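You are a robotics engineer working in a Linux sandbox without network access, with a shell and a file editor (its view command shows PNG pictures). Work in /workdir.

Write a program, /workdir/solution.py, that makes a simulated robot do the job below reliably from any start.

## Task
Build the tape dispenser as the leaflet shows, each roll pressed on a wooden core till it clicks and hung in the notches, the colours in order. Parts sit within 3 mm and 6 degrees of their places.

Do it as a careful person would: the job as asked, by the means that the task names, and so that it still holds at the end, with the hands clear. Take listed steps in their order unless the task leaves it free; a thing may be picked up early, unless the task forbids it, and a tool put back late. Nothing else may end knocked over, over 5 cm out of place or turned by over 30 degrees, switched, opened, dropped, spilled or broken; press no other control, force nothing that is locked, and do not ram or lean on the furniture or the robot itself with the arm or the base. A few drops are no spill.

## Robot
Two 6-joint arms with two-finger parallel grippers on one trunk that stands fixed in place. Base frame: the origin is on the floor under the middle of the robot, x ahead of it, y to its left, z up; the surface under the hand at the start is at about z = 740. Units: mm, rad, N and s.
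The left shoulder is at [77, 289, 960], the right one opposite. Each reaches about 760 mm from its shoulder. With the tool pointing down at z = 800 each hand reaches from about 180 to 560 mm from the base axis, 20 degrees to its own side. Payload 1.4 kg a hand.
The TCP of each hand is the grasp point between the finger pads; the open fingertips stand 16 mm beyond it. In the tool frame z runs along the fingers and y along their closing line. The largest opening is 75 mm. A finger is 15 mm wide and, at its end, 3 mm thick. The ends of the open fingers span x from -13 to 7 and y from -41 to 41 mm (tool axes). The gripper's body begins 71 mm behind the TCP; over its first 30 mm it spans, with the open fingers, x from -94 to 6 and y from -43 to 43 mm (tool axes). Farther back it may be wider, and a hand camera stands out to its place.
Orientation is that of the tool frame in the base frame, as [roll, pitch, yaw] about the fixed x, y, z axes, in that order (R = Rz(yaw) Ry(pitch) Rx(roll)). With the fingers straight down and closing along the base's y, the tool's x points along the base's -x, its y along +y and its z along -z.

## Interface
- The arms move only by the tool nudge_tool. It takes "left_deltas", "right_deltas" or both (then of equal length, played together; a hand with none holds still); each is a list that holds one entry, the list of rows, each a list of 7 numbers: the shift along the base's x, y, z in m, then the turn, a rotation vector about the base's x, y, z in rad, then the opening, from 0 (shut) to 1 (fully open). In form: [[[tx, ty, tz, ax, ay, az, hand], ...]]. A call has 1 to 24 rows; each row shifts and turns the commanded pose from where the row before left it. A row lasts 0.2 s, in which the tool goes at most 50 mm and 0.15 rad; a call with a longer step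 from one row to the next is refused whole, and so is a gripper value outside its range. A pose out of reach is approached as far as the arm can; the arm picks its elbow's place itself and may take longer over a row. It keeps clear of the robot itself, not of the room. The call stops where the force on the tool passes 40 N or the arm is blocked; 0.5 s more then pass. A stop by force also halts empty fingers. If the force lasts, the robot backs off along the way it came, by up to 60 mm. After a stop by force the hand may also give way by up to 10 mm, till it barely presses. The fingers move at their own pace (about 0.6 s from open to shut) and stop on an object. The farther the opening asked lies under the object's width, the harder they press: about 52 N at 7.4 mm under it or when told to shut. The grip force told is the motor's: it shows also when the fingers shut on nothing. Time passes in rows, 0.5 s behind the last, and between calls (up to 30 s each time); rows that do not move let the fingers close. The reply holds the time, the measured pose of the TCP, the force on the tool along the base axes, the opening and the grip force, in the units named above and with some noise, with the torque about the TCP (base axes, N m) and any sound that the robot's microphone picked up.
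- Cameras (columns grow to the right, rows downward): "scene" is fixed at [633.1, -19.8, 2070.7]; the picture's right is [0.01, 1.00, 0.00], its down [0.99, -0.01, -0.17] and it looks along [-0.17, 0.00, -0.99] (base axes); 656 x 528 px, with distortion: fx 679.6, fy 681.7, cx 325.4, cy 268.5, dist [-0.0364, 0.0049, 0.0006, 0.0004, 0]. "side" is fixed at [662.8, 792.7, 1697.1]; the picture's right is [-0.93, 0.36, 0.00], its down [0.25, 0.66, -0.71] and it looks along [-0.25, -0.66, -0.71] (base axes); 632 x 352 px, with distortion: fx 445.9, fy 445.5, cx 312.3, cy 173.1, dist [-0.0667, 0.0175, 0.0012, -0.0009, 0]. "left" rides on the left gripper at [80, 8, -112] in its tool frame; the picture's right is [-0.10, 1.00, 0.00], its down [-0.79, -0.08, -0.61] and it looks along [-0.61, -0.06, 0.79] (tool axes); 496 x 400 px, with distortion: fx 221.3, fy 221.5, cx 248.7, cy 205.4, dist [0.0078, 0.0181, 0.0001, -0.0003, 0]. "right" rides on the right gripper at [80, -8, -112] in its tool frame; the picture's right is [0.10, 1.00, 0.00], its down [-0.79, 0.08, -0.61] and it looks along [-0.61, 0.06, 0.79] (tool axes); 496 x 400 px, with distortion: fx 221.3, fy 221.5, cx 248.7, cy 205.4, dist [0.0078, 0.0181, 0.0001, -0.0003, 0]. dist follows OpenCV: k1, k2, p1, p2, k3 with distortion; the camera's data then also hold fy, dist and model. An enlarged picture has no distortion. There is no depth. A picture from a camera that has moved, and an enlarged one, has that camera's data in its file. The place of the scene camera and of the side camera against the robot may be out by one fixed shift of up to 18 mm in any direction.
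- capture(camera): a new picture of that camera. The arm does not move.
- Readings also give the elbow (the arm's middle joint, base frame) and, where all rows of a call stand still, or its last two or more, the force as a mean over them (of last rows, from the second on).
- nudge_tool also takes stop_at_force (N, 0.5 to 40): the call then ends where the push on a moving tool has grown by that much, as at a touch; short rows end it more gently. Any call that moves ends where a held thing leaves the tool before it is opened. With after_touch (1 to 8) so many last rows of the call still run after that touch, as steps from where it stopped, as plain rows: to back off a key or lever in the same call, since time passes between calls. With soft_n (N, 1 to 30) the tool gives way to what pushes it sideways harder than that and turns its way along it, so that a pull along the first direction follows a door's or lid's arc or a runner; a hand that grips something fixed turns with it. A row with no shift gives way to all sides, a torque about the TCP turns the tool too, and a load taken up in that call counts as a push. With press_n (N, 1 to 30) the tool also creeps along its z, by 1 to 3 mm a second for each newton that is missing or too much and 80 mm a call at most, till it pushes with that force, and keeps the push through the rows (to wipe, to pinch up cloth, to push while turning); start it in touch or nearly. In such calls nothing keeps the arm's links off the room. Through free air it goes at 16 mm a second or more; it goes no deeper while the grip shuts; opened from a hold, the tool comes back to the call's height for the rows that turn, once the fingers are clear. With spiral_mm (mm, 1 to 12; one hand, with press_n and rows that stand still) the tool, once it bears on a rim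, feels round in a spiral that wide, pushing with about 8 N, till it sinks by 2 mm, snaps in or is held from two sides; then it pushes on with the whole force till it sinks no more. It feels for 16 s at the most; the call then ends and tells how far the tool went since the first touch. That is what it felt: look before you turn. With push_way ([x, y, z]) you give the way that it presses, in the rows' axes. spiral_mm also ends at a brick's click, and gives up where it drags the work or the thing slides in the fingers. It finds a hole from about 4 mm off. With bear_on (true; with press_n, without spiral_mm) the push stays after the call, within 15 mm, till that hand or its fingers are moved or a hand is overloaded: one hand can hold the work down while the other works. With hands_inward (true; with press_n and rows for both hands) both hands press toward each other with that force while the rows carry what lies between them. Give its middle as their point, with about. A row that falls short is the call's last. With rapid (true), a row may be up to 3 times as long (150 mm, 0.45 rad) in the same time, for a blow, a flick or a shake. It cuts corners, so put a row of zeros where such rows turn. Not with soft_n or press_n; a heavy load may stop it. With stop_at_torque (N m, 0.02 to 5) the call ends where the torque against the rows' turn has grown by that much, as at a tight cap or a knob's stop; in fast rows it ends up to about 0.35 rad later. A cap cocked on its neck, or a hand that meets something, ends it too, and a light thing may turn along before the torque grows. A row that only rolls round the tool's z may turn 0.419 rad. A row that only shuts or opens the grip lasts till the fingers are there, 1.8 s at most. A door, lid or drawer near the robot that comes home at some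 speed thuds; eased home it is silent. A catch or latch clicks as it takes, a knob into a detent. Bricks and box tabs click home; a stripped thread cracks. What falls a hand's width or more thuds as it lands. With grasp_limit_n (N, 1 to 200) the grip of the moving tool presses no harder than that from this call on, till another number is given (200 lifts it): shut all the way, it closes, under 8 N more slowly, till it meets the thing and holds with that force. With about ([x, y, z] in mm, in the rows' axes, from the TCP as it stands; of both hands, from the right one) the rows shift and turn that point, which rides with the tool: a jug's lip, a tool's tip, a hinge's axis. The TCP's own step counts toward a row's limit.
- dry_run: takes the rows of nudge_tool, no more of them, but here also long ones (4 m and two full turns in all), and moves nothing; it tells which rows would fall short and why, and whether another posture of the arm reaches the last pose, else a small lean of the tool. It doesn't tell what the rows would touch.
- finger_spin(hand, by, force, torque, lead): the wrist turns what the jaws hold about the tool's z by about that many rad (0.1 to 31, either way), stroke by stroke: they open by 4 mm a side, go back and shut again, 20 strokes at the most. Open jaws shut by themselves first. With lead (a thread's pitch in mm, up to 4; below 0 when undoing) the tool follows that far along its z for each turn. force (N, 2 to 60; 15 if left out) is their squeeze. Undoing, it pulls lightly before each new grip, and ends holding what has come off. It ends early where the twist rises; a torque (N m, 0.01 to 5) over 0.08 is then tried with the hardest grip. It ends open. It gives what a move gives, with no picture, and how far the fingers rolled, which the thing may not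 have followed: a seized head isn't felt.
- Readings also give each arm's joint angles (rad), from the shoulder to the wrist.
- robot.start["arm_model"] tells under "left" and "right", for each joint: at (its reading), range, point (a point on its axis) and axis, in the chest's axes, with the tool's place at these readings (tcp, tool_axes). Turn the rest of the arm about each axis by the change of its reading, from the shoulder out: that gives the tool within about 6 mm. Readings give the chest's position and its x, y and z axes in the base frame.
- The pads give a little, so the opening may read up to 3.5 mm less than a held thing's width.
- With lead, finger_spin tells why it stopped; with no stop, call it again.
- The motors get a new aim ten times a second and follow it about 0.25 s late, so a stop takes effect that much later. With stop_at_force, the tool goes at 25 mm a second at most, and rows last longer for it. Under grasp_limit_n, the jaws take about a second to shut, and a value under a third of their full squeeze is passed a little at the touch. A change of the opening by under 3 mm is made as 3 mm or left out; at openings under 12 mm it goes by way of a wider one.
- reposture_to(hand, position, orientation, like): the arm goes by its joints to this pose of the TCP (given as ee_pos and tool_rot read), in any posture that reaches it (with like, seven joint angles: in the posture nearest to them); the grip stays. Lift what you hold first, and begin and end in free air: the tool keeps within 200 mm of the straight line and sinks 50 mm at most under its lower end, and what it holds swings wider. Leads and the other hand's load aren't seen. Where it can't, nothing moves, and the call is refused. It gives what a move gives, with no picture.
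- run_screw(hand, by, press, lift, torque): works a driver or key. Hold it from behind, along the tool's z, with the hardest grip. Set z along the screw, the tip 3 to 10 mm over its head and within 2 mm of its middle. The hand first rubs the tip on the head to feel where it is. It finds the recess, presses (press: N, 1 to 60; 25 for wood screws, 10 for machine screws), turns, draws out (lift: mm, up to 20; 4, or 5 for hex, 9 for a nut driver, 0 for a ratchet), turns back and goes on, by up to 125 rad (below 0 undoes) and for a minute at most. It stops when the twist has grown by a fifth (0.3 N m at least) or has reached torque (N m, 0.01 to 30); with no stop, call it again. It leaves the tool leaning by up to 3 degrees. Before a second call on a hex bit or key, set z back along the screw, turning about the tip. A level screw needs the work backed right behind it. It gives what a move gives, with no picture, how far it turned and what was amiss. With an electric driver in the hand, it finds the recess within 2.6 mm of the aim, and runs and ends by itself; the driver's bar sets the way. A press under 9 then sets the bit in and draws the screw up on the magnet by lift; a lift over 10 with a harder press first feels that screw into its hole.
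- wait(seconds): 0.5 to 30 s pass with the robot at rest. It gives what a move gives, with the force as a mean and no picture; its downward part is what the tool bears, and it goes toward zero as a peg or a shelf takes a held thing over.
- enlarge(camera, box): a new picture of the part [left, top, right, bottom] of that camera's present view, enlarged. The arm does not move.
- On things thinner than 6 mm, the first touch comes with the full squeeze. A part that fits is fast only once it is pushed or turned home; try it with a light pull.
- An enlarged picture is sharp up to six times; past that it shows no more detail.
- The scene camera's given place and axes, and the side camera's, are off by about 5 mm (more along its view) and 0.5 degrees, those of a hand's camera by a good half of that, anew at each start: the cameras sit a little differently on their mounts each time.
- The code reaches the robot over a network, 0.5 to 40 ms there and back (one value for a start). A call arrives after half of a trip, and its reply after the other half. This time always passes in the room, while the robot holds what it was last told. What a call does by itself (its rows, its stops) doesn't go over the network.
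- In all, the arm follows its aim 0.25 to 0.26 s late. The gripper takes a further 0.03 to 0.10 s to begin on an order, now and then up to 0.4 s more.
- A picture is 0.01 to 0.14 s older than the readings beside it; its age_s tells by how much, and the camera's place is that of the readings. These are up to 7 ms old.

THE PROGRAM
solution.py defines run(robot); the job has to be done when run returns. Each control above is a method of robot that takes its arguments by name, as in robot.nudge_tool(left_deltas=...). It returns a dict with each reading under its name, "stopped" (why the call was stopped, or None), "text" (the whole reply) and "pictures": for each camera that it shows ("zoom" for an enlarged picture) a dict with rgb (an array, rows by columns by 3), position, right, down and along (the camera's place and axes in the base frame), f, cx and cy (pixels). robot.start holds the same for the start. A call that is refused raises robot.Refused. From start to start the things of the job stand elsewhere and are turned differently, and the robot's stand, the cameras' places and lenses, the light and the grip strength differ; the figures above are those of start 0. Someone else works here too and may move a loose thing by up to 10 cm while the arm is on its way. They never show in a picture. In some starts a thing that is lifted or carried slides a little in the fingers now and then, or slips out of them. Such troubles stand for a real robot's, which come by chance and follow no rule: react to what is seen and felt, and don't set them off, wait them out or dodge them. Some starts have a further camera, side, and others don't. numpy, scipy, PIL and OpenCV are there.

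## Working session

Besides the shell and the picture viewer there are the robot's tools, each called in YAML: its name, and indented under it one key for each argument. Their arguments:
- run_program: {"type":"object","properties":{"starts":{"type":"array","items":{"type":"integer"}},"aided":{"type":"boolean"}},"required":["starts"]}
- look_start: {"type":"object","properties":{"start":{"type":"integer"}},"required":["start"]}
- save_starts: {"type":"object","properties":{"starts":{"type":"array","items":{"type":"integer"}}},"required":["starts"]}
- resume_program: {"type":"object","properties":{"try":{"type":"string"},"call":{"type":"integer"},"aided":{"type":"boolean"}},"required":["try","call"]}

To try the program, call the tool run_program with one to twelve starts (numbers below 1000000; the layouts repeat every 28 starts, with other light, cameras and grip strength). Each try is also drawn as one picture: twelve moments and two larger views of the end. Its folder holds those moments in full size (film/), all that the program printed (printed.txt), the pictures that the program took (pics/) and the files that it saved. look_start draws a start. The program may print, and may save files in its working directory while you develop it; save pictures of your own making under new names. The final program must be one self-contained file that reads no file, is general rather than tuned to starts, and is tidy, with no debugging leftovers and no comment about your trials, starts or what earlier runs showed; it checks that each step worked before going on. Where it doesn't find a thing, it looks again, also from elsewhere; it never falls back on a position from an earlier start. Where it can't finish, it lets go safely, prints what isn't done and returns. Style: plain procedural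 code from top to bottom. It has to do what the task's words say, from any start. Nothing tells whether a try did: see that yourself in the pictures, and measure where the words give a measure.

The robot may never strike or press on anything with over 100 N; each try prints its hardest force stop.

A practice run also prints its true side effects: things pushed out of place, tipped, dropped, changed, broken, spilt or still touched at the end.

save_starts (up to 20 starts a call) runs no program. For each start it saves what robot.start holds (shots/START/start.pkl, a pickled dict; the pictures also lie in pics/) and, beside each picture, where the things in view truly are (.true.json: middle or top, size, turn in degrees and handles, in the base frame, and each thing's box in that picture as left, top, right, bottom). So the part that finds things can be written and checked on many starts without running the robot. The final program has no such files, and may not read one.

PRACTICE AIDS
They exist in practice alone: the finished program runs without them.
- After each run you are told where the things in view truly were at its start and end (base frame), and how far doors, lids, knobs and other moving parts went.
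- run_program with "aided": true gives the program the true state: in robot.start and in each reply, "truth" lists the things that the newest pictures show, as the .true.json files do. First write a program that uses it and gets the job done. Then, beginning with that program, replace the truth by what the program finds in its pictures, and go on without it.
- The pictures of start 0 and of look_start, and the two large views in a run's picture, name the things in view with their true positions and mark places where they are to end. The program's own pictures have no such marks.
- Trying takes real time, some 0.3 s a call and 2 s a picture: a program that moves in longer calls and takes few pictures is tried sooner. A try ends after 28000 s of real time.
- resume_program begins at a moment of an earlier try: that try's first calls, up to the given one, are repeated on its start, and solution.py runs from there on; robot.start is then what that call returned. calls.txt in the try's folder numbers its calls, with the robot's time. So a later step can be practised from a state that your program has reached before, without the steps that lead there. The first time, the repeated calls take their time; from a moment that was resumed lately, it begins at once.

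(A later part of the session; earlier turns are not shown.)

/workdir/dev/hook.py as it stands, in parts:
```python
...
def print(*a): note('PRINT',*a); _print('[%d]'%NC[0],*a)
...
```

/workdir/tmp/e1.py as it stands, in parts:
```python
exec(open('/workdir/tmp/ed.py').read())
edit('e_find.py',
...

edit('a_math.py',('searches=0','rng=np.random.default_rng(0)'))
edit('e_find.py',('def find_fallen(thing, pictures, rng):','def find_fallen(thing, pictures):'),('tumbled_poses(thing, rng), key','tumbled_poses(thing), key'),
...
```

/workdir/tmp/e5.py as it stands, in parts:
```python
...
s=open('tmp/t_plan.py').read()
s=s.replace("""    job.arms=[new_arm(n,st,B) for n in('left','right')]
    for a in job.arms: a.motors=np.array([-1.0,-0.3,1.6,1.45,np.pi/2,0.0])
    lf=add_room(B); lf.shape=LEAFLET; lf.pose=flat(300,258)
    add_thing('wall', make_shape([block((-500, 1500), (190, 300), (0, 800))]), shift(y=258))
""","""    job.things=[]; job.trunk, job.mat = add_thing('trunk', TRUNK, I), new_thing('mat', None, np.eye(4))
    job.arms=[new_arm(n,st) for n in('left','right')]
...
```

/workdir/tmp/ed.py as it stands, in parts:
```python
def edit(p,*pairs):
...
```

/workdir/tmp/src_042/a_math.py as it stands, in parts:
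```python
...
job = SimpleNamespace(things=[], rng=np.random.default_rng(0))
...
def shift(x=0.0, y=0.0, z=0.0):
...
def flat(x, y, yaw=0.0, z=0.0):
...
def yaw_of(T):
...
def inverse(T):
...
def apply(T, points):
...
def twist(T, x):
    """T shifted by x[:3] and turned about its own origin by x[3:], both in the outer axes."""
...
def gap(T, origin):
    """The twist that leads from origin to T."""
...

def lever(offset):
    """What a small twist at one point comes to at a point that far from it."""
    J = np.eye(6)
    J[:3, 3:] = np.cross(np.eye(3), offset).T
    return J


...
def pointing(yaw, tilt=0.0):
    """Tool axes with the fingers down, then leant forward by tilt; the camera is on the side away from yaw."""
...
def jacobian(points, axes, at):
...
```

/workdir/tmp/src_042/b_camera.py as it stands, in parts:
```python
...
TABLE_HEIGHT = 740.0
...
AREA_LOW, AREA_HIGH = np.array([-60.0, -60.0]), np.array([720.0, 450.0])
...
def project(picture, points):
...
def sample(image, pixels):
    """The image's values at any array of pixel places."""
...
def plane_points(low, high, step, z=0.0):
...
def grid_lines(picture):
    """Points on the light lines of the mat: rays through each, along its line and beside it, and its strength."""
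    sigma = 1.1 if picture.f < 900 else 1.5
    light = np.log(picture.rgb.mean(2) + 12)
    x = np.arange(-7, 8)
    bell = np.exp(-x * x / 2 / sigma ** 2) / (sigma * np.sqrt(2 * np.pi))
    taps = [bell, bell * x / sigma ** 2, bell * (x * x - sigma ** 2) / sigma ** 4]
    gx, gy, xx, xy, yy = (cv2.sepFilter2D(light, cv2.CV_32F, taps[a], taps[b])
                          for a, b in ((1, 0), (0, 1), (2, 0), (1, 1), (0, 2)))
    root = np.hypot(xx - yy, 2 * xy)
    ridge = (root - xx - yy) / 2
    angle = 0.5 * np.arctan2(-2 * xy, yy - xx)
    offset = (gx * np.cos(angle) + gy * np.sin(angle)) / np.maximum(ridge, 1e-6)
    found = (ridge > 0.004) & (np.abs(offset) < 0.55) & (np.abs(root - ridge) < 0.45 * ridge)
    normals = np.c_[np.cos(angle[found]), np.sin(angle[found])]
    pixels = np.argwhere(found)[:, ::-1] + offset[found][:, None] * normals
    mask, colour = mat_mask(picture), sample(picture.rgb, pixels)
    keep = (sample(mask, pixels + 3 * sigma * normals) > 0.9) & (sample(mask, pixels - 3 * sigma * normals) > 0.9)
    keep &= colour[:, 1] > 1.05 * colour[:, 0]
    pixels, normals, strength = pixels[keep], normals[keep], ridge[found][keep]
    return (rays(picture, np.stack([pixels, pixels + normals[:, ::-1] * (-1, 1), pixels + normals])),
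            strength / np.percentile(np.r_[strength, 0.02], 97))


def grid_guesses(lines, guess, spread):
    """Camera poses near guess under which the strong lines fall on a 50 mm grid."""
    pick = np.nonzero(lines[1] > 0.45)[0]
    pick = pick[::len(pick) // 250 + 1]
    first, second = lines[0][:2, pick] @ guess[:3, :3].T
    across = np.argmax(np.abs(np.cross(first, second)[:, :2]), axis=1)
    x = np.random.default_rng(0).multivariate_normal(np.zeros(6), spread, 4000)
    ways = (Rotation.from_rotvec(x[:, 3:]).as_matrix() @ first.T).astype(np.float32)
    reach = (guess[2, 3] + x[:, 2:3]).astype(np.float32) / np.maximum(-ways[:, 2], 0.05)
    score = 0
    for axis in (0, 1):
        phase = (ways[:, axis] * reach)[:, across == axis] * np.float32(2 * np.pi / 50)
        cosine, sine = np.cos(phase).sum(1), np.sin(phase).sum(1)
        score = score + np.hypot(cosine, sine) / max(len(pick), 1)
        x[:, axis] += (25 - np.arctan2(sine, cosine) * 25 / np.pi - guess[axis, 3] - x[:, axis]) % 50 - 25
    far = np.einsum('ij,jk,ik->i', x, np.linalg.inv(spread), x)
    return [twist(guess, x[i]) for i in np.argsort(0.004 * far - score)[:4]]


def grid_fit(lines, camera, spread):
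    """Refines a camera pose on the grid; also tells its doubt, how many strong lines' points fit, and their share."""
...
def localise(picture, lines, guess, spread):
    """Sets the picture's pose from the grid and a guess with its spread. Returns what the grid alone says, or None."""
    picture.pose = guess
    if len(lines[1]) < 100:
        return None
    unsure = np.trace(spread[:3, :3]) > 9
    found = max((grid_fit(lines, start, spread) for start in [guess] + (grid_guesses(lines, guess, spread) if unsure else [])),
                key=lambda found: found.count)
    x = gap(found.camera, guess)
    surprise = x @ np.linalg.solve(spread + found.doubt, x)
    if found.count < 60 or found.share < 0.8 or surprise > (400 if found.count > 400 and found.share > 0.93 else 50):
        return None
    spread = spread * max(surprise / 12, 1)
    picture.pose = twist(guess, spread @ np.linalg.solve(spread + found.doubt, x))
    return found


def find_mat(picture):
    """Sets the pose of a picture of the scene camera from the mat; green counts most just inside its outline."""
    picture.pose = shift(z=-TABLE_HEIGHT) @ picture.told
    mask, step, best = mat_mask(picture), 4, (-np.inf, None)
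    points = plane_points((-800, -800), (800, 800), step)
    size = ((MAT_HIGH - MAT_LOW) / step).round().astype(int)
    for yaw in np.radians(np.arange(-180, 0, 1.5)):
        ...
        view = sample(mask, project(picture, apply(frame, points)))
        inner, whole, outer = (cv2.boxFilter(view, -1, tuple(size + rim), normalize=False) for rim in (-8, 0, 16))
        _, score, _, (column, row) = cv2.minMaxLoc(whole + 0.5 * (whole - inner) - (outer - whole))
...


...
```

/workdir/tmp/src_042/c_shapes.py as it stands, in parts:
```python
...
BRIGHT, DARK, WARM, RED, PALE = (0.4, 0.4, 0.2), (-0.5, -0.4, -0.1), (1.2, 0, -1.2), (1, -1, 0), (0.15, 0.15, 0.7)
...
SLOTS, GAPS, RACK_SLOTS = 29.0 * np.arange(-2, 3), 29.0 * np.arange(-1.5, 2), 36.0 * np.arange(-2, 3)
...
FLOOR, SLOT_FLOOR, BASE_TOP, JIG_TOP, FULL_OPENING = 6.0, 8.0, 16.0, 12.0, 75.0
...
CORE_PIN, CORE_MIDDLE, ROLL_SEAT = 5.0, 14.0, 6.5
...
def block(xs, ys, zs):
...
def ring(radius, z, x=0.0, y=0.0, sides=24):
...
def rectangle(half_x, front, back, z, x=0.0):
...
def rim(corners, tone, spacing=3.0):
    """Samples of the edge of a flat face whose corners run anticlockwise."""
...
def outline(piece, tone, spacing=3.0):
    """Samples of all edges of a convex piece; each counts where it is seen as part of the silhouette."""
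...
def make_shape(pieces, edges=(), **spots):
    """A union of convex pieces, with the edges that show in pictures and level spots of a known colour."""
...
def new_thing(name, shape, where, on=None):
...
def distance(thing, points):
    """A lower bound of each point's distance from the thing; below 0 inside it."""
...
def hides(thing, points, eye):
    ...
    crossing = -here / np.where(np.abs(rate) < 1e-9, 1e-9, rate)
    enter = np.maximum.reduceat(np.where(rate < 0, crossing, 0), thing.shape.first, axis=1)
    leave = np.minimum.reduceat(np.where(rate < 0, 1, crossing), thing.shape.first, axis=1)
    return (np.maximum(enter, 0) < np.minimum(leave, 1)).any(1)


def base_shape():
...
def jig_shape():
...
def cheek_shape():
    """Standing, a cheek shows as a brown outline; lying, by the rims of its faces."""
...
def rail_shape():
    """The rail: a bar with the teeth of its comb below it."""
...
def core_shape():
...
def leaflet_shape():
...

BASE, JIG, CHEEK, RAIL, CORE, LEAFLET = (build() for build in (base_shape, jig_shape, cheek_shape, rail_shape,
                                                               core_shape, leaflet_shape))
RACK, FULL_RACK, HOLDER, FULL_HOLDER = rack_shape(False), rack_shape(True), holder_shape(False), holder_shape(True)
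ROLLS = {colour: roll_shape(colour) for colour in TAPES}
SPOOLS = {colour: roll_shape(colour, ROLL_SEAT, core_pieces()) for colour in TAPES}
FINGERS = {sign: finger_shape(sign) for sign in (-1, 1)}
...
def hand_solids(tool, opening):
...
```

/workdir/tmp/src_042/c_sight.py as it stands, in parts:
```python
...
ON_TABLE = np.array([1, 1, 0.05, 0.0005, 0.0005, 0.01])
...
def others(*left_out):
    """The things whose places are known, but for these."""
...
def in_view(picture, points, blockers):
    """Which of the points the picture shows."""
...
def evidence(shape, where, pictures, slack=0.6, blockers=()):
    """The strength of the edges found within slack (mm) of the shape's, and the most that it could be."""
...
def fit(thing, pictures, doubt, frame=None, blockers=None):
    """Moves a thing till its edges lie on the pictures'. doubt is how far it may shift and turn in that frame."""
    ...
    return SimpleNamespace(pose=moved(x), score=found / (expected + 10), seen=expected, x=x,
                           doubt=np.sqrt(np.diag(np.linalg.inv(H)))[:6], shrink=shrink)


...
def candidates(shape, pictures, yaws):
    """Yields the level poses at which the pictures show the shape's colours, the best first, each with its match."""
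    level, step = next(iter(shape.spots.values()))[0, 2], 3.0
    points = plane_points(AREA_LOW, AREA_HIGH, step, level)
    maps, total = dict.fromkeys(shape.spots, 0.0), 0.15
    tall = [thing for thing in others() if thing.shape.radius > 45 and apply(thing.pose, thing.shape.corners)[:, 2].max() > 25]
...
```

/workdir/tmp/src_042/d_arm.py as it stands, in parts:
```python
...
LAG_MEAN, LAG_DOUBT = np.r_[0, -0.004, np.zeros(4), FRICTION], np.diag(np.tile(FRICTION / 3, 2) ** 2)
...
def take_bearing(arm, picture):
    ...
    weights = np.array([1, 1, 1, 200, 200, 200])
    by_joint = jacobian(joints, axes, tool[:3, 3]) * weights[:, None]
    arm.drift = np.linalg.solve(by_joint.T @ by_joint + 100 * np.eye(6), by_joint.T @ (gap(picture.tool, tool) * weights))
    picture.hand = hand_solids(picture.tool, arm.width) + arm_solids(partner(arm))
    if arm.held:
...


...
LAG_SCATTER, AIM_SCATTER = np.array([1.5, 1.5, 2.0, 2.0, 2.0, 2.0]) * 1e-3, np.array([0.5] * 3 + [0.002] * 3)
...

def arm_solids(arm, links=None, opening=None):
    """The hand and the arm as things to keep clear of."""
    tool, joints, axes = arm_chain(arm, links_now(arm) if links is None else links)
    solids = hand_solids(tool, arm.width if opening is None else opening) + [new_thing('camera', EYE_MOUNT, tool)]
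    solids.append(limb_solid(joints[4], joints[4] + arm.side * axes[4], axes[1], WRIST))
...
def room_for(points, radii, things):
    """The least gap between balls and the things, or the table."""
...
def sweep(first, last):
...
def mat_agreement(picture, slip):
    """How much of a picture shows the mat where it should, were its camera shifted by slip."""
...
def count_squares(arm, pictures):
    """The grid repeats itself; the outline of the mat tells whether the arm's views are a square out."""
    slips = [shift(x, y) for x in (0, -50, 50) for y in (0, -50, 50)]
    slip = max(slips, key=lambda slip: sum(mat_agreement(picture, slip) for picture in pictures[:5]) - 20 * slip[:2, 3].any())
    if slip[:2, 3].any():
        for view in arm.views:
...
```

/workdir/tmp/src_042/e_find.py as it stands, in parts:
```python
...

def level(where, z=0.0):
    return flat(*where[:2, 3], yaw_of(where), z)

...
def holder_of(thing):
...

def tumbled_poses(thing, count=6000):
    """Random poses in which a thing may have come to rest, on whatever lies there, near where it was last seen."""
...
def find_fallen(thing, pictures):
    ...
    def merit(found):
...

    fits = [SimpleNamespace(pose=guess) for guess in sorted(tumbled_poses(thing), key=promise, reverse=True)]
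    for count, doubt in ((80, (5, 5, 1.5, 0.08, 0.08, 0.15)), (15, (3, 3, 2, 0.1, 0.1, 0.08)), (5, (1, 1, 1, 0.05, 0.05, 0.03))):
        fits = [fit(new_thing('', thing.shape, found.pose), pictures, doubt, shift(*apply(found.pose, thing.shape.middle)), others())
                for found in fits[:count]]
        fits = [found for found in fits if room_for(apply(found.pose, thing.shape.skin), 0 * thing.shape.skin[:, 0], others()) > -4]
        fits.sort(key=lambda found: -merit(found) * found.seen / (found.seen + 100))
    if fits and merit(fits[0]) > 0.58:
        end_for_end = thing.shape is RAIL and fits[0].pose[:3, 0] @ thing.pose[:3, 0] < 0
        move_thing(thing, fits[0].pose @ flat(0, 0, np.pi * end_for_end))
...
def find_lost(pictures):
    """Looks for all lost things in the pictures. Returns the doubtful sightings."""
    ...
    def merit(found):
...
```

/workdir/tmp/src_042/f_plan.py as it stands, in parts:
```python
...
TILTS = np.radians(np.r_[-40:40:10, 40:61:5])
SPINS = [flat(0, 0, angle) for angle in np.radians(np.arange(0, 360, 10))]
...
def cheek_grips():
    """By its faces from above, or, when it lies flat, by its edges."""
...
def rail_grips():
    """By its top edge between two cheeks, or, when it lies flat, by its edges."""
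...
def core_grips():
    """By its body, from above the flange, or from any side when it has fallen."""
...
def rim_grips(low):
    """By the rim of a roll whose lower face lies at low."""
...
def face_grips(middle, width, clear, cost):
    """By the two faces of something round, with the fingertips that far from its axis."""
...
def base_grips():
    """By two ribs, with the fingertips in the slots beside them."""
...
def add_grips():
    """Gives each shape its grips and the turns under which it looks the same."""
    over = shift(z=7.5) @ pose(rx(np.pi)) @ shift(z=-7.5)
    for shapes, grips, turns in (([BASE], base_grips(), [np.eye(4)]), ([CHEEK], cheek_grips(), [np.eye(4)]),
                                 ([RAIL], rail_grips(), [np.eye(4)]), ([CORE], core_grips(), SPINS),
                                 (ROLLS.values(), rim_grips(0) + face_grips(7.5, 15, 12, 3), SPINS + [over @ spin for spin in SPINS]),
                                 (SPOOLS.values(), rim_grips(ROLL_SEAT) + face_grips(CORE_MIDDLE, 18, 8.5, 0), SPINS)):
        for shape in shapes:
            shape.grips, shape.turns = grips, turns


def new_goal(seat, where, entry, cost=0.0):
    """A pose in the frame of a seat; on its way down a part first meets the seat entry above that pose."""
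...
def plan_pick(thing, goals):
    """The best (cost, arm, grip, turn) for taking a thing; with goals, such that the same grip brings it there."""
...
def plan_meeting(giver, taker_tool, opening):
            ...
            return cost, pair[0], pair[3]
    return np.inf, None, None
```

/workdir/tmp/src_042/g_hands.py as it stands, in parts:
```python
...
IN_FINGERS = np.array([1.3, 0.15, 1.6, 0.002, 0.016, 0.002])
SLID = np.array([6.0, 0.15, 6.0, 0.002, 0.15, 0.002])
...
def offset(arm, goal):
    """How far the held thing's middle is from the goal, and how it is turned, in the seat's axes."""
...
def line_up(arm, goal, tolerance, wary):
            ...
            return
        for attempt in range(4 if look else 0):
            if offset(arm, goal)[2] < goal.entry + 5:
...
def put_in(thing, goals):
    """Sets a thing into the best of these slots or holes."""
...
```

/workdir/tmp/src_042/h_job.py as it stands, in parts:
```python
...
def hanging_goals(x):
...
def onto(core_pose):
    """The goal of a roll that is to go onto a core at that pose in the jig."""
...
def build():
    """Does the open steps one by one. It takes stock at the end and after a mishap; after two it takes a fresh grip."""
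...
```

```bash
cd /workdir; awk 'length>120 {print FILENAME":"FNR": "$0}' src/*.py; cat tmp/ed.py
```

```text
src/b_camera.py:131:     found = max((grid_fit(lines, start, spread) for start in [guess] + (grid_guesses(lines, guess, spread) if unsure else [])),
src/c_shapes.py:115:     ribs = [block(xs, (-50.5, 50.5), (0, BASE_TOP)) for xs in np.r_[-75, np.c_[SLOTS - 6.3, SLOTS + 6.3].ravel(), 75].reshape(-1, 2)]
src/c_shapes.py:117:     return make_shape([block((-75, 75), (-50.5, 50.5), (0, SLOT_FLOOR)), *ribs, *bars], [edges[edges[:, 1] > -42.4], stripe],
src/c_shapes.py:155:     return make_shape([tray] + rail * loaded, [rim(rectangle(79, -11.9, 11.9, JIG_TOP), BRIGHT), outline(tray, WARM, 5)],
src/c_shapes.py:157:                       mat=np.r_[block(np.r_[-70:-20:12, 70:20:-12], (-26, 26), [JIG_TOP]), block((-90, 90), (-8, 8), [JIG_TOP])])
src/c_shapes.py:207:     fingers = [[apply(lean, piece + (0, sign * FULL_OPENING / 2, 0)) for piece in FINGERS[sign].pieces] for sign in FINGERS]
src/c_sight.py:113:             steps, rows, J = np.arange(-3, 4) - shrink * samples.scale[:, None], np.arange(len(J)), np.c_[J, samples.scale]
src/c_sight.py:144:     tall = [thing for thing in others() if thing.shape.radius > 45 and apply(thing.pose, thing.shape.corners)[:, 2].max() > 25]
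src/d_arm.py:16:                           drift=np.zeros(6), views=[], opening=FULL_OPENING, held=None, grip=None, in_hand=None, heard='',
src/d_arm.py:141:     arm.drift = np.linalg.solve(by_joint.T @ by_joint + 100 * np.eye(6), by_joint.T @ (gap(picture.tool, tool) * weights))
src/d_arm.py:209:     rows, scatter = np.c_[np.eye(6), np.diag(moving)][moved], (by_aim @ by_aim.T + np.diag(LAG_SCATTER ** 2))[moved][:, moved]
src/d_arm.py:241:     left = [length - way for way in np.arange(step, length - 4, step)] + [min(length, 4) * k for k in (0.9, 0.5, 0.2, 0)]
src/d_arm.py:258:     """Nudges the tool till a point of it is read near its place; the tolerance, along the goal's axes, widens as it goes."""
src/d_arm.py:368:                    > min(14, *(room + widening * strides(links, end) for end, room in ends)) for links in sweep(first, last))
src/d_arm.py:432:     slip = max(slips, key=lambda slip: sum(mat_agreement(picture, slip) for picture in pictures[:5]) - 20 * slip[:2, 3].any())
src/e_find.py:106:         riders = [new_thing('', rider.shape, guess @ inverse(thing.pose) @ rider.pose) for rider in job.things if rider.on is thing]
src/e_find.py:147:             heights = np.maximum(heights, z * (distance(other, ground.reshape(-1, 3) + (0, 0, z - 1)) < 0).reshape(heights.shape))
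src/e_find.py:173:     for count, doubt in ((80, (5, 5, 1.5, 0.08, 0.08, 0.15)), (15, (3, 3, 2, 0.1, 0.1, 0.08)), (5, (1, 1, 1, 0.05, 0.05, 0.03))):
src/e_find.py:174:         fits = [fit(new_thing('', thing.shape, found.pose), pictures, doubt, shift(*apply(found.pose, thing.shape.middle)), others())
src/e_find.py:176:         fits = [found for found in fits if room_for(apply(found.pose, thing.shape.skin), 0 * thing.shape.skin[:, 0], others()) > -4]
src/e_find.py:186:     return in_view(picture, spots, others()) & (sharpness > 0.6) & (sample(picture.rgb, project(picture, spots)).max(1) > 30)
src/e_find.py:257:     """Finds the lost things in the pictures; else the hands look where they were, at doubtful sightings and where little is shown."""
src/e_find.py:267:         doubtful = [points for points in find_lost(pictures) if np.linalg.norm(examined - points.mean(0), axis=1).min() > 20]
src/e_find.py:294:         strength, expected = evidence(RACK, found.pose, pictures, blockers=others(rack) + [new_thing('', FULL_RACK, found.pose)])
src/e_find.py:297:     rack.pose = max((fit(new_thing('', FULL_RACK, rack.pose @ shift(along)), pictures, ON_TABLE * 2, blockers=others(rack))
src/e_find.py:323:     job.trunk.pose = flat(*(left + right)[:2] / 2, np.arctan2(*(left - right)[1::-1]) - np.pi / 2, -TABLE_HEIGHT) @ shift(-60)
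src/f_plan.py:18:     return grips + [new_grip(ry(side * np.pi / 2) @ pointing(way * np.pi / 2, tilt), (side * (6 * abs(tilt) - 3), u, v / 2), v, 3 + tilt ** 2)
src/f_plan.py:32:     grips = [new_grip(pointing(0, tilt), (0, 0, 9.5 + 6 * abs(np.sin(tilt))), 30.6, 0.5 * tilt ** 2, 20) for tilt in TILTS]
src/f_plan.py:33:     return grips + [new_grip(pointing(0, tilt), (0, 0, 15), 30.6, 2, 20, 9) for tilt in np.radians((-110, -90, -70, 75, 90))]
src/f_plan.py:43:     return [new_grip(rx(side * np.pi / 2) @ pointing(0), (0, -side * clear, middle), width, cost, 16) for side in (1, -1)]
src/f_plan.py:54:     return [new_grip(pointing(way * np.pi / 2, tilt), (0, y, 8.7 + 5.5 * abs(tilt)), 45.4, (y / 30) ** 2 + tilt ** 2, 8.6)
src/f_plan.py:63:                                  (ROLLS.values(), rim_grips(0) + face_grips(7.5, 15, 12, 3), SPINS + [over @ spin for spin in SPINS]),
src/f_plan.py:160:     options = [(goal.cost, goal.seat.pose @ goal.pose @ spin @ grip.tool, new_goal(goal.seat, goal.pose @ spin, goal.entry))
src/f_plan.py:213:     costs = [[grip.cost + plan_placing(arm, thing, grip, goals)[0] for grip in thing.shape.grips] for arm in (taker, giver)]
src/f_plan.py:217:             room = max(hands_apart((grip.tool, grip.release), (spin @ last.tool, last.opening)) for spin in thing.shape.turns[::4])
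src/g_hands.py:14:     """Fits a resting thing, unless it is hidden, to a hand's picture; without the grid it also serves as the landmark."""
src/g_hands.py:20:             where = frame @ twist(np.eye(4), found.x * play ** 2 / (play ** 2 + shake ** 2)) @ inverse(frame) @ thing.pose
src/g_hands.py:57:     found = max((fit(thing, [picture], np.hypot(doubt, UNGUIDED / 2), tool) for doubt in (IN_FINGERS, SLID)), key=lambda found: found.score)
src/g_hands.py:250:     """Sets the held thing into its seat; where it catches, it is drawn back, then lifted and tried a little to the side.
src/g_hands.py:315:         put_in(thing, [goal for goal in thing.shape.stores if is_free(thing.shape, goal.seat.pose @ goal.pose, goal.seat)])
src/h_job.py:26:         total += min(plan_placing(arm, spool, grip, hanging_goals(x))[0] for arm in job.arms for grip in spool.shape.grips[-2:])
src/h_job.py:33:     """Turns the base to face the robot, and shifts it as little as need be, if the hands cannot build it where it lies."""
src/h_job.py:64:     goals = [new_goal(job.jig, goal.pose, goal.entry, min(plan_pick(roll, onto(goal.pose))[0], 5)) for goal in CORE.stores
src/h_job.py:65:              if all(distance(thing, apply(job.jig.pose @ goal.pose, ring(22, 15))).min() > 4 for thing in others(job.jig))]
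src/h_job.py:66:     core = min(job.cores, key=lambda core: 0 if holder_of(core) else min(plan_pick(core, goals)[0], 20 + plan_pick(core, [])[0]))
def edit(p,*pairs):
    p=p if '/' in p else 'src/'+p
    s=open('/workdir/'+p).read()
    for a,b in pairs:
        assert s.count(a)==1,(p,a,s.count(a))
        s=s.replace(a,b)
    open('/workdir/'+p,'w').write(s)
def redo(p,name,new):
    """replace a whole top-level def"""
    import re
    p=p if '/' in p else 'src/'+p
    s=open('/workdir/'+p).read()
    m=re.search(r'^def %s\(.*?(?=^\S|\Z)'%name,s,re.S|re.M); assert m,name
    s=s[:m.start()]+(new.strip('\n')+'\n\n\n' if new.strip() else '')+s[m.end():]
    open('/workdir/'+p,'w').write(s)
```

```bash
cd /workdir; cat > tmp/tidy.py <<'EOF'
exec(open('/workdir/tmp/ed.py').read())
edit('a_math.py',
('''def lever(offset):''','''def lever(away):'''),
('''np.cross(np.eye(3), offset).T''','''np.cross(np.eye(3), away).T'''))
edit('b_camera.py',
('''    offset = (gx * np.cos(angle)''','''    off_line = (gx * np.cos(angle)'''),
('''(np.abs(offset) < 0.55)''','''(np.abs(off_line) < 0.55)'''),
('''+ offset[found][:, None] * normals''','''+ off_line[found][:, None] * normals'''),
('''    pick = np.nonzero(lines[1] > 0.45)[0]
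    pick = pick[::len(pick) // 250 + 1]
    first, second = lines[0][:2, pick] @''','''    strong = np.nonzero(lines[1] > 0.45)[0]
    strong = strong[::len(strong) // 250 + 1]
    first, second = lines[0][:2, strong] @'''),
('''max(len(pick), 1)''','''max(len(strong), 1)'''),
('''    unsure = np.trace(spread[:3, :3]) > 9
    found = max((grid_fit(lines, start, spread) for start in [guess] + (grid_guesses(lines, guess, spread) if unsure else [])),
                key=lambda found: found.count)
''','''    starts = [guess] + (grid_guesses(lines, guess, spread) if np.trace(spread[:3, :3]) > 9 else [])
    found = max((grid_fit(lines, start, spread) for start in starts), key=lambda found: found.count)
'''),
('''tuple(size + rim), normalize=False) for rim in (-8, 0, 16))''','''tuple(size + more), normalize=False) for more in (-8, 0, 16))'''))
edit('c_shapes.py',
('''    enter = np.maximum.reduceat''','''    entries = np.maximum.reduceat'''),
('''    leave = np.minimum.reduceat''','''    exits = np.minimum.reduceat'''),
('''(np.maximum(enter, 0) < np.minimum(leave, 1))''','''(np.maximum(entries, 0) < np.minimum(exits, 1))'''),
('''    ribs = [block(xs, (-50.5, 50.5), (0, BASE_TOP)) for xs in np.r_[-75, np.c_[SLOTS - 6.3, SLOTS + 6.3].ravel(), 75].reshape(-1, 2)]
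''','''    ends = np.r_[-75, np.c_[SLOTS - 6.3, SLOTS + 6.3].ravel(), 75].reshape(-1, 2)
    ribs = [block(xs, (-50.5, 50.5), (0, BASE_TOP)) for xs in ends]
'''),
('''*ribs, *bars], [edges[edges[:, 1] > -42.4], stripe],
''','''*ribs, *bars],
                      [edges[edges[:, 1] > -42.4], stripe],
'''),
('''    return make_shape([tray] + rail * loaded, [rim(rectangle(79, -11.9, 11.9, JIG_TOP), BRIGHT), outline(tray, WARM, 5)],
                      timber=block(np.arange(-72, 73, 12), (-8, 8), [JIG_TOP]),
                      mat=np.r_[block(np.r_[-70:-20:12, 70:20:-12], (-26, 26), [JIG_TOP]), block((-90, 90), (-8, 8), [JIG_TOP])])
''','''    edges = [rim(rectangle(79, -11.9, 11.9, JIG_TOP), BRIGHT), outline(tray, WARM, 5)]
    return make_shape([tray] + rail * loaded, edges,
                      timber=block(np.arange(-72, 73, 12), (-8, 8), [JIG_TOP]),
                      mat=np.r_[block(np.r_[-70:-20:12, 70:20:-12], (-26, 26), [JIG_TOP]),
                                block((-90, 90), (-8, 8), [JIG_TOP])])
'''),
('''for piece in FINGERS[sign].pieces] for sign in FINGERS]
''','''for piece in FINGERS[sign].pieces]
               for sign in FINGERS]
'''),
('''BASE, JIG, CHEEK, RAIL, CORE, LEAFLET = (build() for build in (base_shape, jig_shape, cheek_shape, rail_shape,
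                                                               core_shape, leaflet_shape))
''','''BASE, CHEEK, RAIL, CORE = base_shape(), cheek_shape(), rail_shape(), core_shape()
JIG, LEAFLET = jig_shape(), leaflet_shape()
'''))
edit('c_sight.py',
('''            steps, rows, J = np.arange(-3, 4) - shrink * samples.scale[:, None], np.arange(len(J)), np.c_[J, samples.scale]
''','''            steps = np.arange(-3, 4) - shrink * samples.scale[:, None]
            rows, J = np.arange(len(J)), np.c_[J, samples.scale]
'''),
('''[:6], shrink=shrink)''','''[:6])'''),
('''    level, step = next(iter(shape.spots.values()))[0, 2], 3.0
    points = plane_points(AREA_LOW, AREA_HIGH, step, level)
''','''    height, step = next(iter(shape.spots.values()))[0, 2], 3.0
    points = plane_points(AREA_LOW, AREA_HIGH, step, height)
'''),
('''    tall = [thing for thing in others() if thing.shape.radius > 45 and''','''    tall = [thing for thing in others()
            if thing.shape.radius > 45 and'''))
edit('d_arm.py',
('''                          drift=np.zeros(6), views=[], opening=FULL_OPENING, held=None, grip=None, in_hand=None, heard='',
                          lag=LAG_MEAN, lag_doubt=LAG_DOUBT.copy(), aim=None, shunned=[],
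''','''                          drift=np.zeros(6), views=[], opening=FULL_OPENING, held=None, grip=None, in_hand=None,
                          heard='', lag=LAG_MEAN, lag_doubt=LAG_DOUBT.copy(), aim=None, shunned=[],
'''),
('''    by_joint = jacobian(joints, axes, tool[:3, 3]) * weights[:, None]
    arm.drift = np.linalg.solve(by_joint.T @ by_joint + 100 * np.eye(6), by_joint.T @ (gap(picture.tool, tool) * weights))
''','''    by_joint, error = jacobian(joints, axes, tool[:3, 3]) * weights[:, None], gap(picture.tool, tool) * weights
    arm.drift = np.linalg.solve(by_joint.T @ by_joint + 100 * np.eye(6), by_joint.T @ error)
'''),
('''    rows, scatter = np.c_[np.eye(6), np.diag(moving)][moved], (by_aim @ by_aim.T + np.diag(LAG_SCATTER ** 2))[moved][:, moved]
''','''    rows = np.c_[np.eye(6), np.diag(moving)][moved]
    scatter = (by_aim @ by_aim.T + np.diag(LAG_SCATTER ** 2))[moved][:, moved]
'''),
('''    left = [length - way for way in np.arange(step, length - 4, step)] + [min(length, 4) * k for k in (0.9, 0.5, 0.2, 0)]
''','''    left = [length - way for way in np.arange(step, length - 4, step)]
    left += [min(length, 4) * share for share in (0.9, 0.5, 0.2, 0)]
'''),
('''"""Nudges the tool till a point of it is read near its place; the tolerance, along the goal's axes, widens as it goes."""''',
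 '''"""Nudges the tool till a point of it is read near its place; the tolerance (goal's axes) widens as it goes."""'''),
('''def arm_solids(arm, links=None, opening=None):''','''def arm_solids(arm, links=None):'''),
('''hand_solids(tool, arm.width if opening is None else opening)''','''hand_solids(tool, arm.width)'''),
('''for end, room in ends)) for links in sweep(first, last))''','''for end, room in ends))
                   for links in sweep(first, last))'''),
('''    slips = [shift(x, y) for x in (0, -50, 50) for y in (0, -50, 50)]
    slip = max(slips, key=lambda slip: sum(mat_agreement(picture, slip) for picture in pictures[:5]) - 20 * slip[:2, 3].any())
''','''    def merit(slip):
        return sum(mat_agreement(picture, slip) for picture in pictures[:5]) - 20 * slip[:2, 3].any()

    slip = max((shift(x, y) for x in (0, -50, 50) for y in (0, -50, 50)), key=merit)
'''))
edit('e_find.py',
('''def level(where, z=0.0):
    return flat(*where[:2, 3], yaw_of(where), z)''','''def level(where):
    return flat(*where[:2, 3], yaw_of(where))'''),
('''@ rider.pose) for rider in job.things if rider.on is thing]''','''@ rider.pose)
                  for rider in job.things if rider.on is thing]'''),
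('''def tumbled_poses(thing, count=6000):''','''def tumbled_poses(thing, count):'''),
('''            heights = np.maximum(heights, z * (distance(other, ground.reshape(-1, 3) + (0, 0, z - 1)) < 0).reshape(heights.shape))
''','''            inside = distance(other, ground.reshape(-1, 3) + (0, 0, z - 1)) < 0
            heights = np.maximum(heights, z * inside.reshape(heights.shape))
'''),
('''    fits = [SimpleNamespace(pose=guess) for guess in sorted(tumbled_poses(thing), key=promise, reverse=True)]
    for count, doubt in ((80, (5, 5, 1.5, 0.08, 0.08, 0.15)), (15, (3, 3, 2, 0.1, 0.1, 0.08)), (5, (1, 1, 1, 0.05, 0.05, 0.03))):
        fits = [fit(new_thing('', thing.shape, found.pose), pictures, doubt, shift(*apply(found.pose, thing.shape.middle)), others())
                for found in fits[:count]]
        fits = [found for found in fits if room_for(apply(found.pose, thing.shape.skin), 0 * thing.shape.skin[:, 0], others()) > -4]
''','''    shape = thing.shape
    fits = [SimpleNamespace(pose=guess) for guess in sorted(tumbled_poses(thing, 6000), key=promise, reverse=True)]
    for count, doubt in ((80, (5, 5, 1.5, 0.08, 0.08, 0.15)), (15, (3, 3, 2, 0.1, 0.1, 0.08)),
                         (5, (1, 1, 1, 0.05, 0.05, 0.03))):
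        fits = [fit(new_thing('', shape, found.pose), pictures, doubt, shift(*apply(found.pose, shape.middle)),
                    others()) for found in fits[:count]]
        fits = [found for found in fits
                if room_for(apply(found.pose, shape.skin), np.zeros(len(shape.skin)), others()) > -4]
'''),
('''end_for_end = thing.shape is RAIL''','''end_for_end = shape is RAIL'''),
('''    return in_view(picture, spots, others()) & (sharpness > 0.6) & (sample(picture.rgb, project(picture, spots)).max(1) > 30)
''','''    lit = sample(picture.rgb, project(picture, spots)).max(1) > 30
    return in_view(picture, spots, others()) & (sharpness > 0.6) & lit
'''),
('''    """Finds the lost things in the pictures; else the hands look where they were, at doubtful sightings and where little is shown."""
''','''    """Finds the lost things in the pictures.

    Failing that, the hands look where they were, at doubtful sightings, and where the pictures show little.
    """
'''),
('''for points in find_lost(pictures) if np.linalg.norm(examined''','''for points in find_lost(pictures)
                    if np.linalg.norm(examined'''),
('''        strength, expected = evidence(RACK, found.pose, pictures, blockers=others(rack) + [new_thing('', FULL_RACK, found.pose)])
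''','''        blockers = others(rack) + [new_thing('', FULL_RACK, found.pose)]
        strength, expected = evidence(RACK, found.pose, pictures, blockers=blockers)
'''),
('''    rack.pose = max((fit(new_thing('', FULL_RACK, rack.pose @ shift(along)), pictures, ON_TABLE * 2, blockers=others(rack))
                     for along in range(-36, 37, 9)), key=merit).pose
''','''    guesses = [new_thing('', FULL_RACK, rack.pose @ shift(along)) for along in range(-36, 37, 9)]
    rack.pose = max((fit(guess, pictures, ON_TABLE * 2, blockers=others(rack)) for guess in guesses), key=merit).pose
'''),
('''    job.trunk.pose = flat(*(left + right)[:2] / 2, np.arctan2(*(left - right)[1::-1]) - np.pi / 2, -TABLE_HEIGHT) @ shift(-60)
''','''    heading = np.arctan2(*(left - right)[1::-1]) - np.pi / 2
    job.trunk.pose = flat(*(left + right)[:2] / 2, heading, -TABLE_HEIGHT) @ shift(-60)
'''))
edit('f_plan.py',
('''pointing(way * np.pi / 2, tilt), (side * (6 * abs(tilt) - 3), u, v / 2), v, 3 + tilt ** 2)
                    for u, v in ((-33, 42), (22, 53)) for side in (1, -1) for way in (1, -1) for tilt in TILTS[1::2]]
''','''pointing(way * np.pi / 2, tilt),
                             (side * (6 * abs(tilt) - 3), u, v / 2), v, 3 + tilt ** 2)
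                    for u, v in ((-33, 42), (22, 53)) for side in (1, -1) for way in (1, -1) for tilt in TILTS[1::2]]
'''),
('''30.6, 0.5 * tilt ** 2, 20) for tilt in TILTS]''','''30.6, 0.5 * tilt ** 2, 20)
             for tilt in TILTS]'''),
('''30.6, 2, 20, 9) for tilt in np.radians''','''30.6, 2, 20, 9)
                    for tilt in np.radians'''),
('''width, cost, 16) for side in (1, -1)]''','''width, cost, 16)
            for side in (1, -1)]'''),
('''(0, y, 8.7 + 5.5 * abs(tilt)), 45.4, (y / 30) ** 2 + tilt ** 2, 8.6)''','''(0, y, 8.7 + 5.5 * abs(tilt)), 45.4,
                     (y / 30) ** 2 + tilt ** 2, 8.6)'''),
('''    for shapes, grips, turns in (([BASE], base_grips(), [np.eye(4)]), ([CHEEK], cheek_grips(), [np.eye(4)]),
                                 ([RAIL], rail_grips(), [np.eye(4)]), ([CORE], core_grips(), SPINS),
                                 (ROLLS.values(), rim_grips(0) + face_grips(7.5, 15, 12, 3), SPINS + [over @ spin for spin in SPINS]),
                                 (SPOOLS.values(), rim_grips(ROLL_SEAT) + face_grips(CORE_MIDDLE, 18, 8.5, 0), SPINS)):
        for shape in shapes:
            shape.grips, shape.turns = grips, turns
''','''    BASE.grips, CHEEK.grips, RAIL.grips, CORE.grips = base_grips(), cheek_grips(), rail_grips(), core_grips()
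    CORE.turns = SPINS
    for roll in ROLLS.values():
        roll.grips, roll.turns = rim_grips(0) + face_grips(7.5, 15, 12, 3), SPINS + [over @ spin for spin in SPINS]
    for spool in SPOOLS.values():
        spool.grips, spool.turns = rim_grips(ROLL_SEAT) + face_grips(CORE_MIDDLE, 18, 8.5, 0), SPINS
'''),
('''@ spin @ grip.tool, new_goal(goal.seat, goal.pose @ spin, goal.entry))
               for goal in goals''','''@ spin @ grip.tool,
                new_goal(goal.seat, goal.pose @ spin, goal.entry)) for goal in goals'''),
('''for grip in thing.shape.grips] for arm in (taker, giver)]''','''for grip in thing.shape.grips]
             for arm in (taker, giver)]'''),
('''(spin @ last.tool, last.opening)) for spin in thing.shape.turns[::4])''','''(spin @ last.tool, last.opening))
                       for spin in thing.shape.turns[::4])'''),
('''    return np.inf, None, None
''','''    return np.inf, None, None


'''))
edit('g_hands.py',
('''"""Fits a resting thing, unless it is hidden, to a hand's picture; without the grid it also serves as the landmark."""''',
 '''"""Fits a resting thing, unless it is hidden, to a hand's picture; without the grid it serves as the landmark."""'''),
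('''            where = frame @ twist(np.eye(4), found.x * play ** 2 / (play ** 2 + shake ** 2)) @ inverse(frame) @ thing.pose
''','''            own_share = found.x * play ** 2 / (play ** 2 + shake ** 2)
            where = frame @ twist(np.eye(4), own_share) @ inverse(frame) @ thing.pose
'''),
('''for doubt in (IN_FINGERS, SLID)), key=lambda found: found.score)''','''for doubt in (IN_FINGERS, SLID)),
                key=lambda found: found.score)'''),
('''for attempt in range(4 if look else 0):''','''for _ in range(4 if look else 0):'''),
('''"""Sets the held thing into its seat; where it catches, it is drawn back, then lifted and tried a little to the side.''',
 '''"""Sets the held thing into its seat; where it catches, it is lifted and tried again a little to the side.'''),
('''        put_in(thing, [goal for goal in thing.shape.stores if is_free''','''        put_in(thing, [goal for goal in thing.shape.stores
                       if is_free'''))
edit('h_job.py',
('''hanging_goals(x))[0] for arm in job.arms for grip''','''hanging_goals(x))[0]
                     for arm in job.arms for grip'''),
('''"""Turns the base to face the robot, and shifts it as little as need be, if the hands cannot build it where it lies."""''',
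 '''"""Turns and shifts the base to a free place before the robot if the hands cannot build it where it lies."""'''),
('''    goals = [new_goal(job.jig, goal.pose, goal.entry, min(plan_pick(roll, onto(goal.pose))[0], 5)) for goal in CORE.stores
             if all(distance(thing, apply(job.jig.pose @ goal.pose, ring(22, 15))).min() > 4 for thing in others(job.jig))]
    core = min(job.cores, key=lambda core: 0 if holder_of(core) else min(plan_pick(core, goals)[0], 20 + plan_pick(core, [])[0]))
''','''    holes = [hole for hole in CORE.stores
             if all(distance(thing, apply(job.jig.pose @ hole.pose, ring(22, 15))).min() > 4
                    for thing in others(job.jig))]
    goals = [new_goal(job.jig, hole.pose, hole.entry, min(plan_pick(roll, onto(hole.pose))[0], 5)) for hole in holes]
    core = min(job.cores, key=lambda core: 0 if holder_of(core)
               else min(plan_pick(core, goals)[0], 20 + plan_pick(core, [])[0]))
'''))
EOF
python tmp/tidy.py && ./mk.sh && awk 'length>120 {print FILENAME":"FNR": "$0}' src/*.py; grep -n "\.grip is\|is .*\.grip\b\|\.shrink\|arm_solids(.*,.*,\|level(.*,\|tumbled_poses" solution.py dev/*.py; python -m pyflakes solution.py 2>&1 | head; python -c "
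import solution as s
s.add_grips(); print(len(s.BASE.grips),len(s.CHEEK.grips),len(s.RAIL.grips),len(s.CORE.grips),len(s.ROLLS['red'].grips),len(s.SPOOLS['red'].turns), s.BASE.turns, s.BASE.turns is s.RAIL.turns)"; grep -n -B3 "^# -----" solution.py | head -80
```

```text
solution.py:1174:    hidden = [np.any([hides(solid, spots, apply(stand(arm), eye)) for solid in arm_solids(arm, links)], axis=0).mean()
solution.py:1391:def tumbled_poses(thing, count):
solution.py:1425:    fits = [SimpleNamespace(pose=guess) for guess in sorted(tumbled_poses(thing, 6000), key=promise, reverse=True)]
solution.py:1594:    job.cheeks = [add_thing('cheek', CHEEK, level(rack.pose) @ shift(x, 0, FLOOR), rack) for x in RACK_SLOTS]
solution.py:1595:    job.rail = add_thing('rail', RAIL, level(holder.pose) @ shift(z=FLOOR), holder)
python3.13: No module named pyflakes
48 126 224 18 15 36 [array([[1., 0., 0., 0.],
       [0., 1., 0., 0.],
       [0., 0., 1., 0.],
       [0., 0., 0., 1.]])] False
20-    """A step that cannot go on as planned."""
21-
22-
23:# ---------------------------------------------------------------- poses
--
95-    return rz(yaw) @ ry(-tilt) @ np.diag([-1.0, 1.0, -1.0])
96-
97-
98:# ---------------------------------------------------------------- kinematics
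--
149-    return load
150-
151-
152:# ---------------------------------------------------------------- pictures and the mat's grid
--
339-        tile.pose = job.scene.pose @ inverse(job.scene.told) @ tile.told
340-
341-
342:# ---------------------------------------------------------------- shapes of the parts
--
592-    return fingers + [new_thing('palm', PALM, tool)]
593-
594-
595:# ---------------------------------------------------------------- finding parts in pictures
--
762-        best[np.linalg.norm(points - points[at], axis=2) < 24] = 0
763-
764-
765:# ---------------------------------------------------------------- the arms: what is read, and what is true
--
912-    return job.arms[arm is job.arms[0]]
913-
914-
915:# ---------------------------------------------------------------- moving
--
1036-        send(arm, [arm.aim] * 2)
1037-
1038-
1039:# ---------------------------------------------------------------- keeping clear
--
1248-    return pictures
1249-
1250-
1251:# ---------------------------------------------------------------- where everything is
--
1596-    add_places(rack, holder)
1597-
1598-
1599:# ---------------------------------------------------------------- choosing hands and grips
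--
1849-    return np.inf, None, None
1850-
1851-
1852:# ---------------------------------------------------------------- taking, handing over and setting down
--
2177-        put_down(arm.held, mat_goals(arm.held, [0.0, 0.7, -0.7], arm.held.pose[:3, :3])[::5])
2178-
2179-
2180:# ---------------------------------------------------------------- the job
```

```bash
cd /workdir; python - <<'EOF'
import symtable,builtins,solution
src=open('solution.py').read()
t=symtable.symtable(src,'s','exec')
def walk(t):
    for s in t.get_symbols():
        if s.is_global() and s.is_referenced() and not hasattr(solution,s.get_name()) and not hasattr(builtins,s.get_name()):
            print('undefined',t.get_name(),s.get_name())
        if t.get_type()!='module' and s.is_local() and hasattr(solution,s.get_name()):
            print('shadow',t.get_name(),s.get_name())
    for c in t.get_children(): walk(c)
walk(t)
EOF
diff -r tmp/src_042 src | grep -c '^[<>]'; cp -r src tmp/src_043
```

```text
undefined top x
undefined top y
undefined top colour
undefined top sign
undefined top angle
207
```

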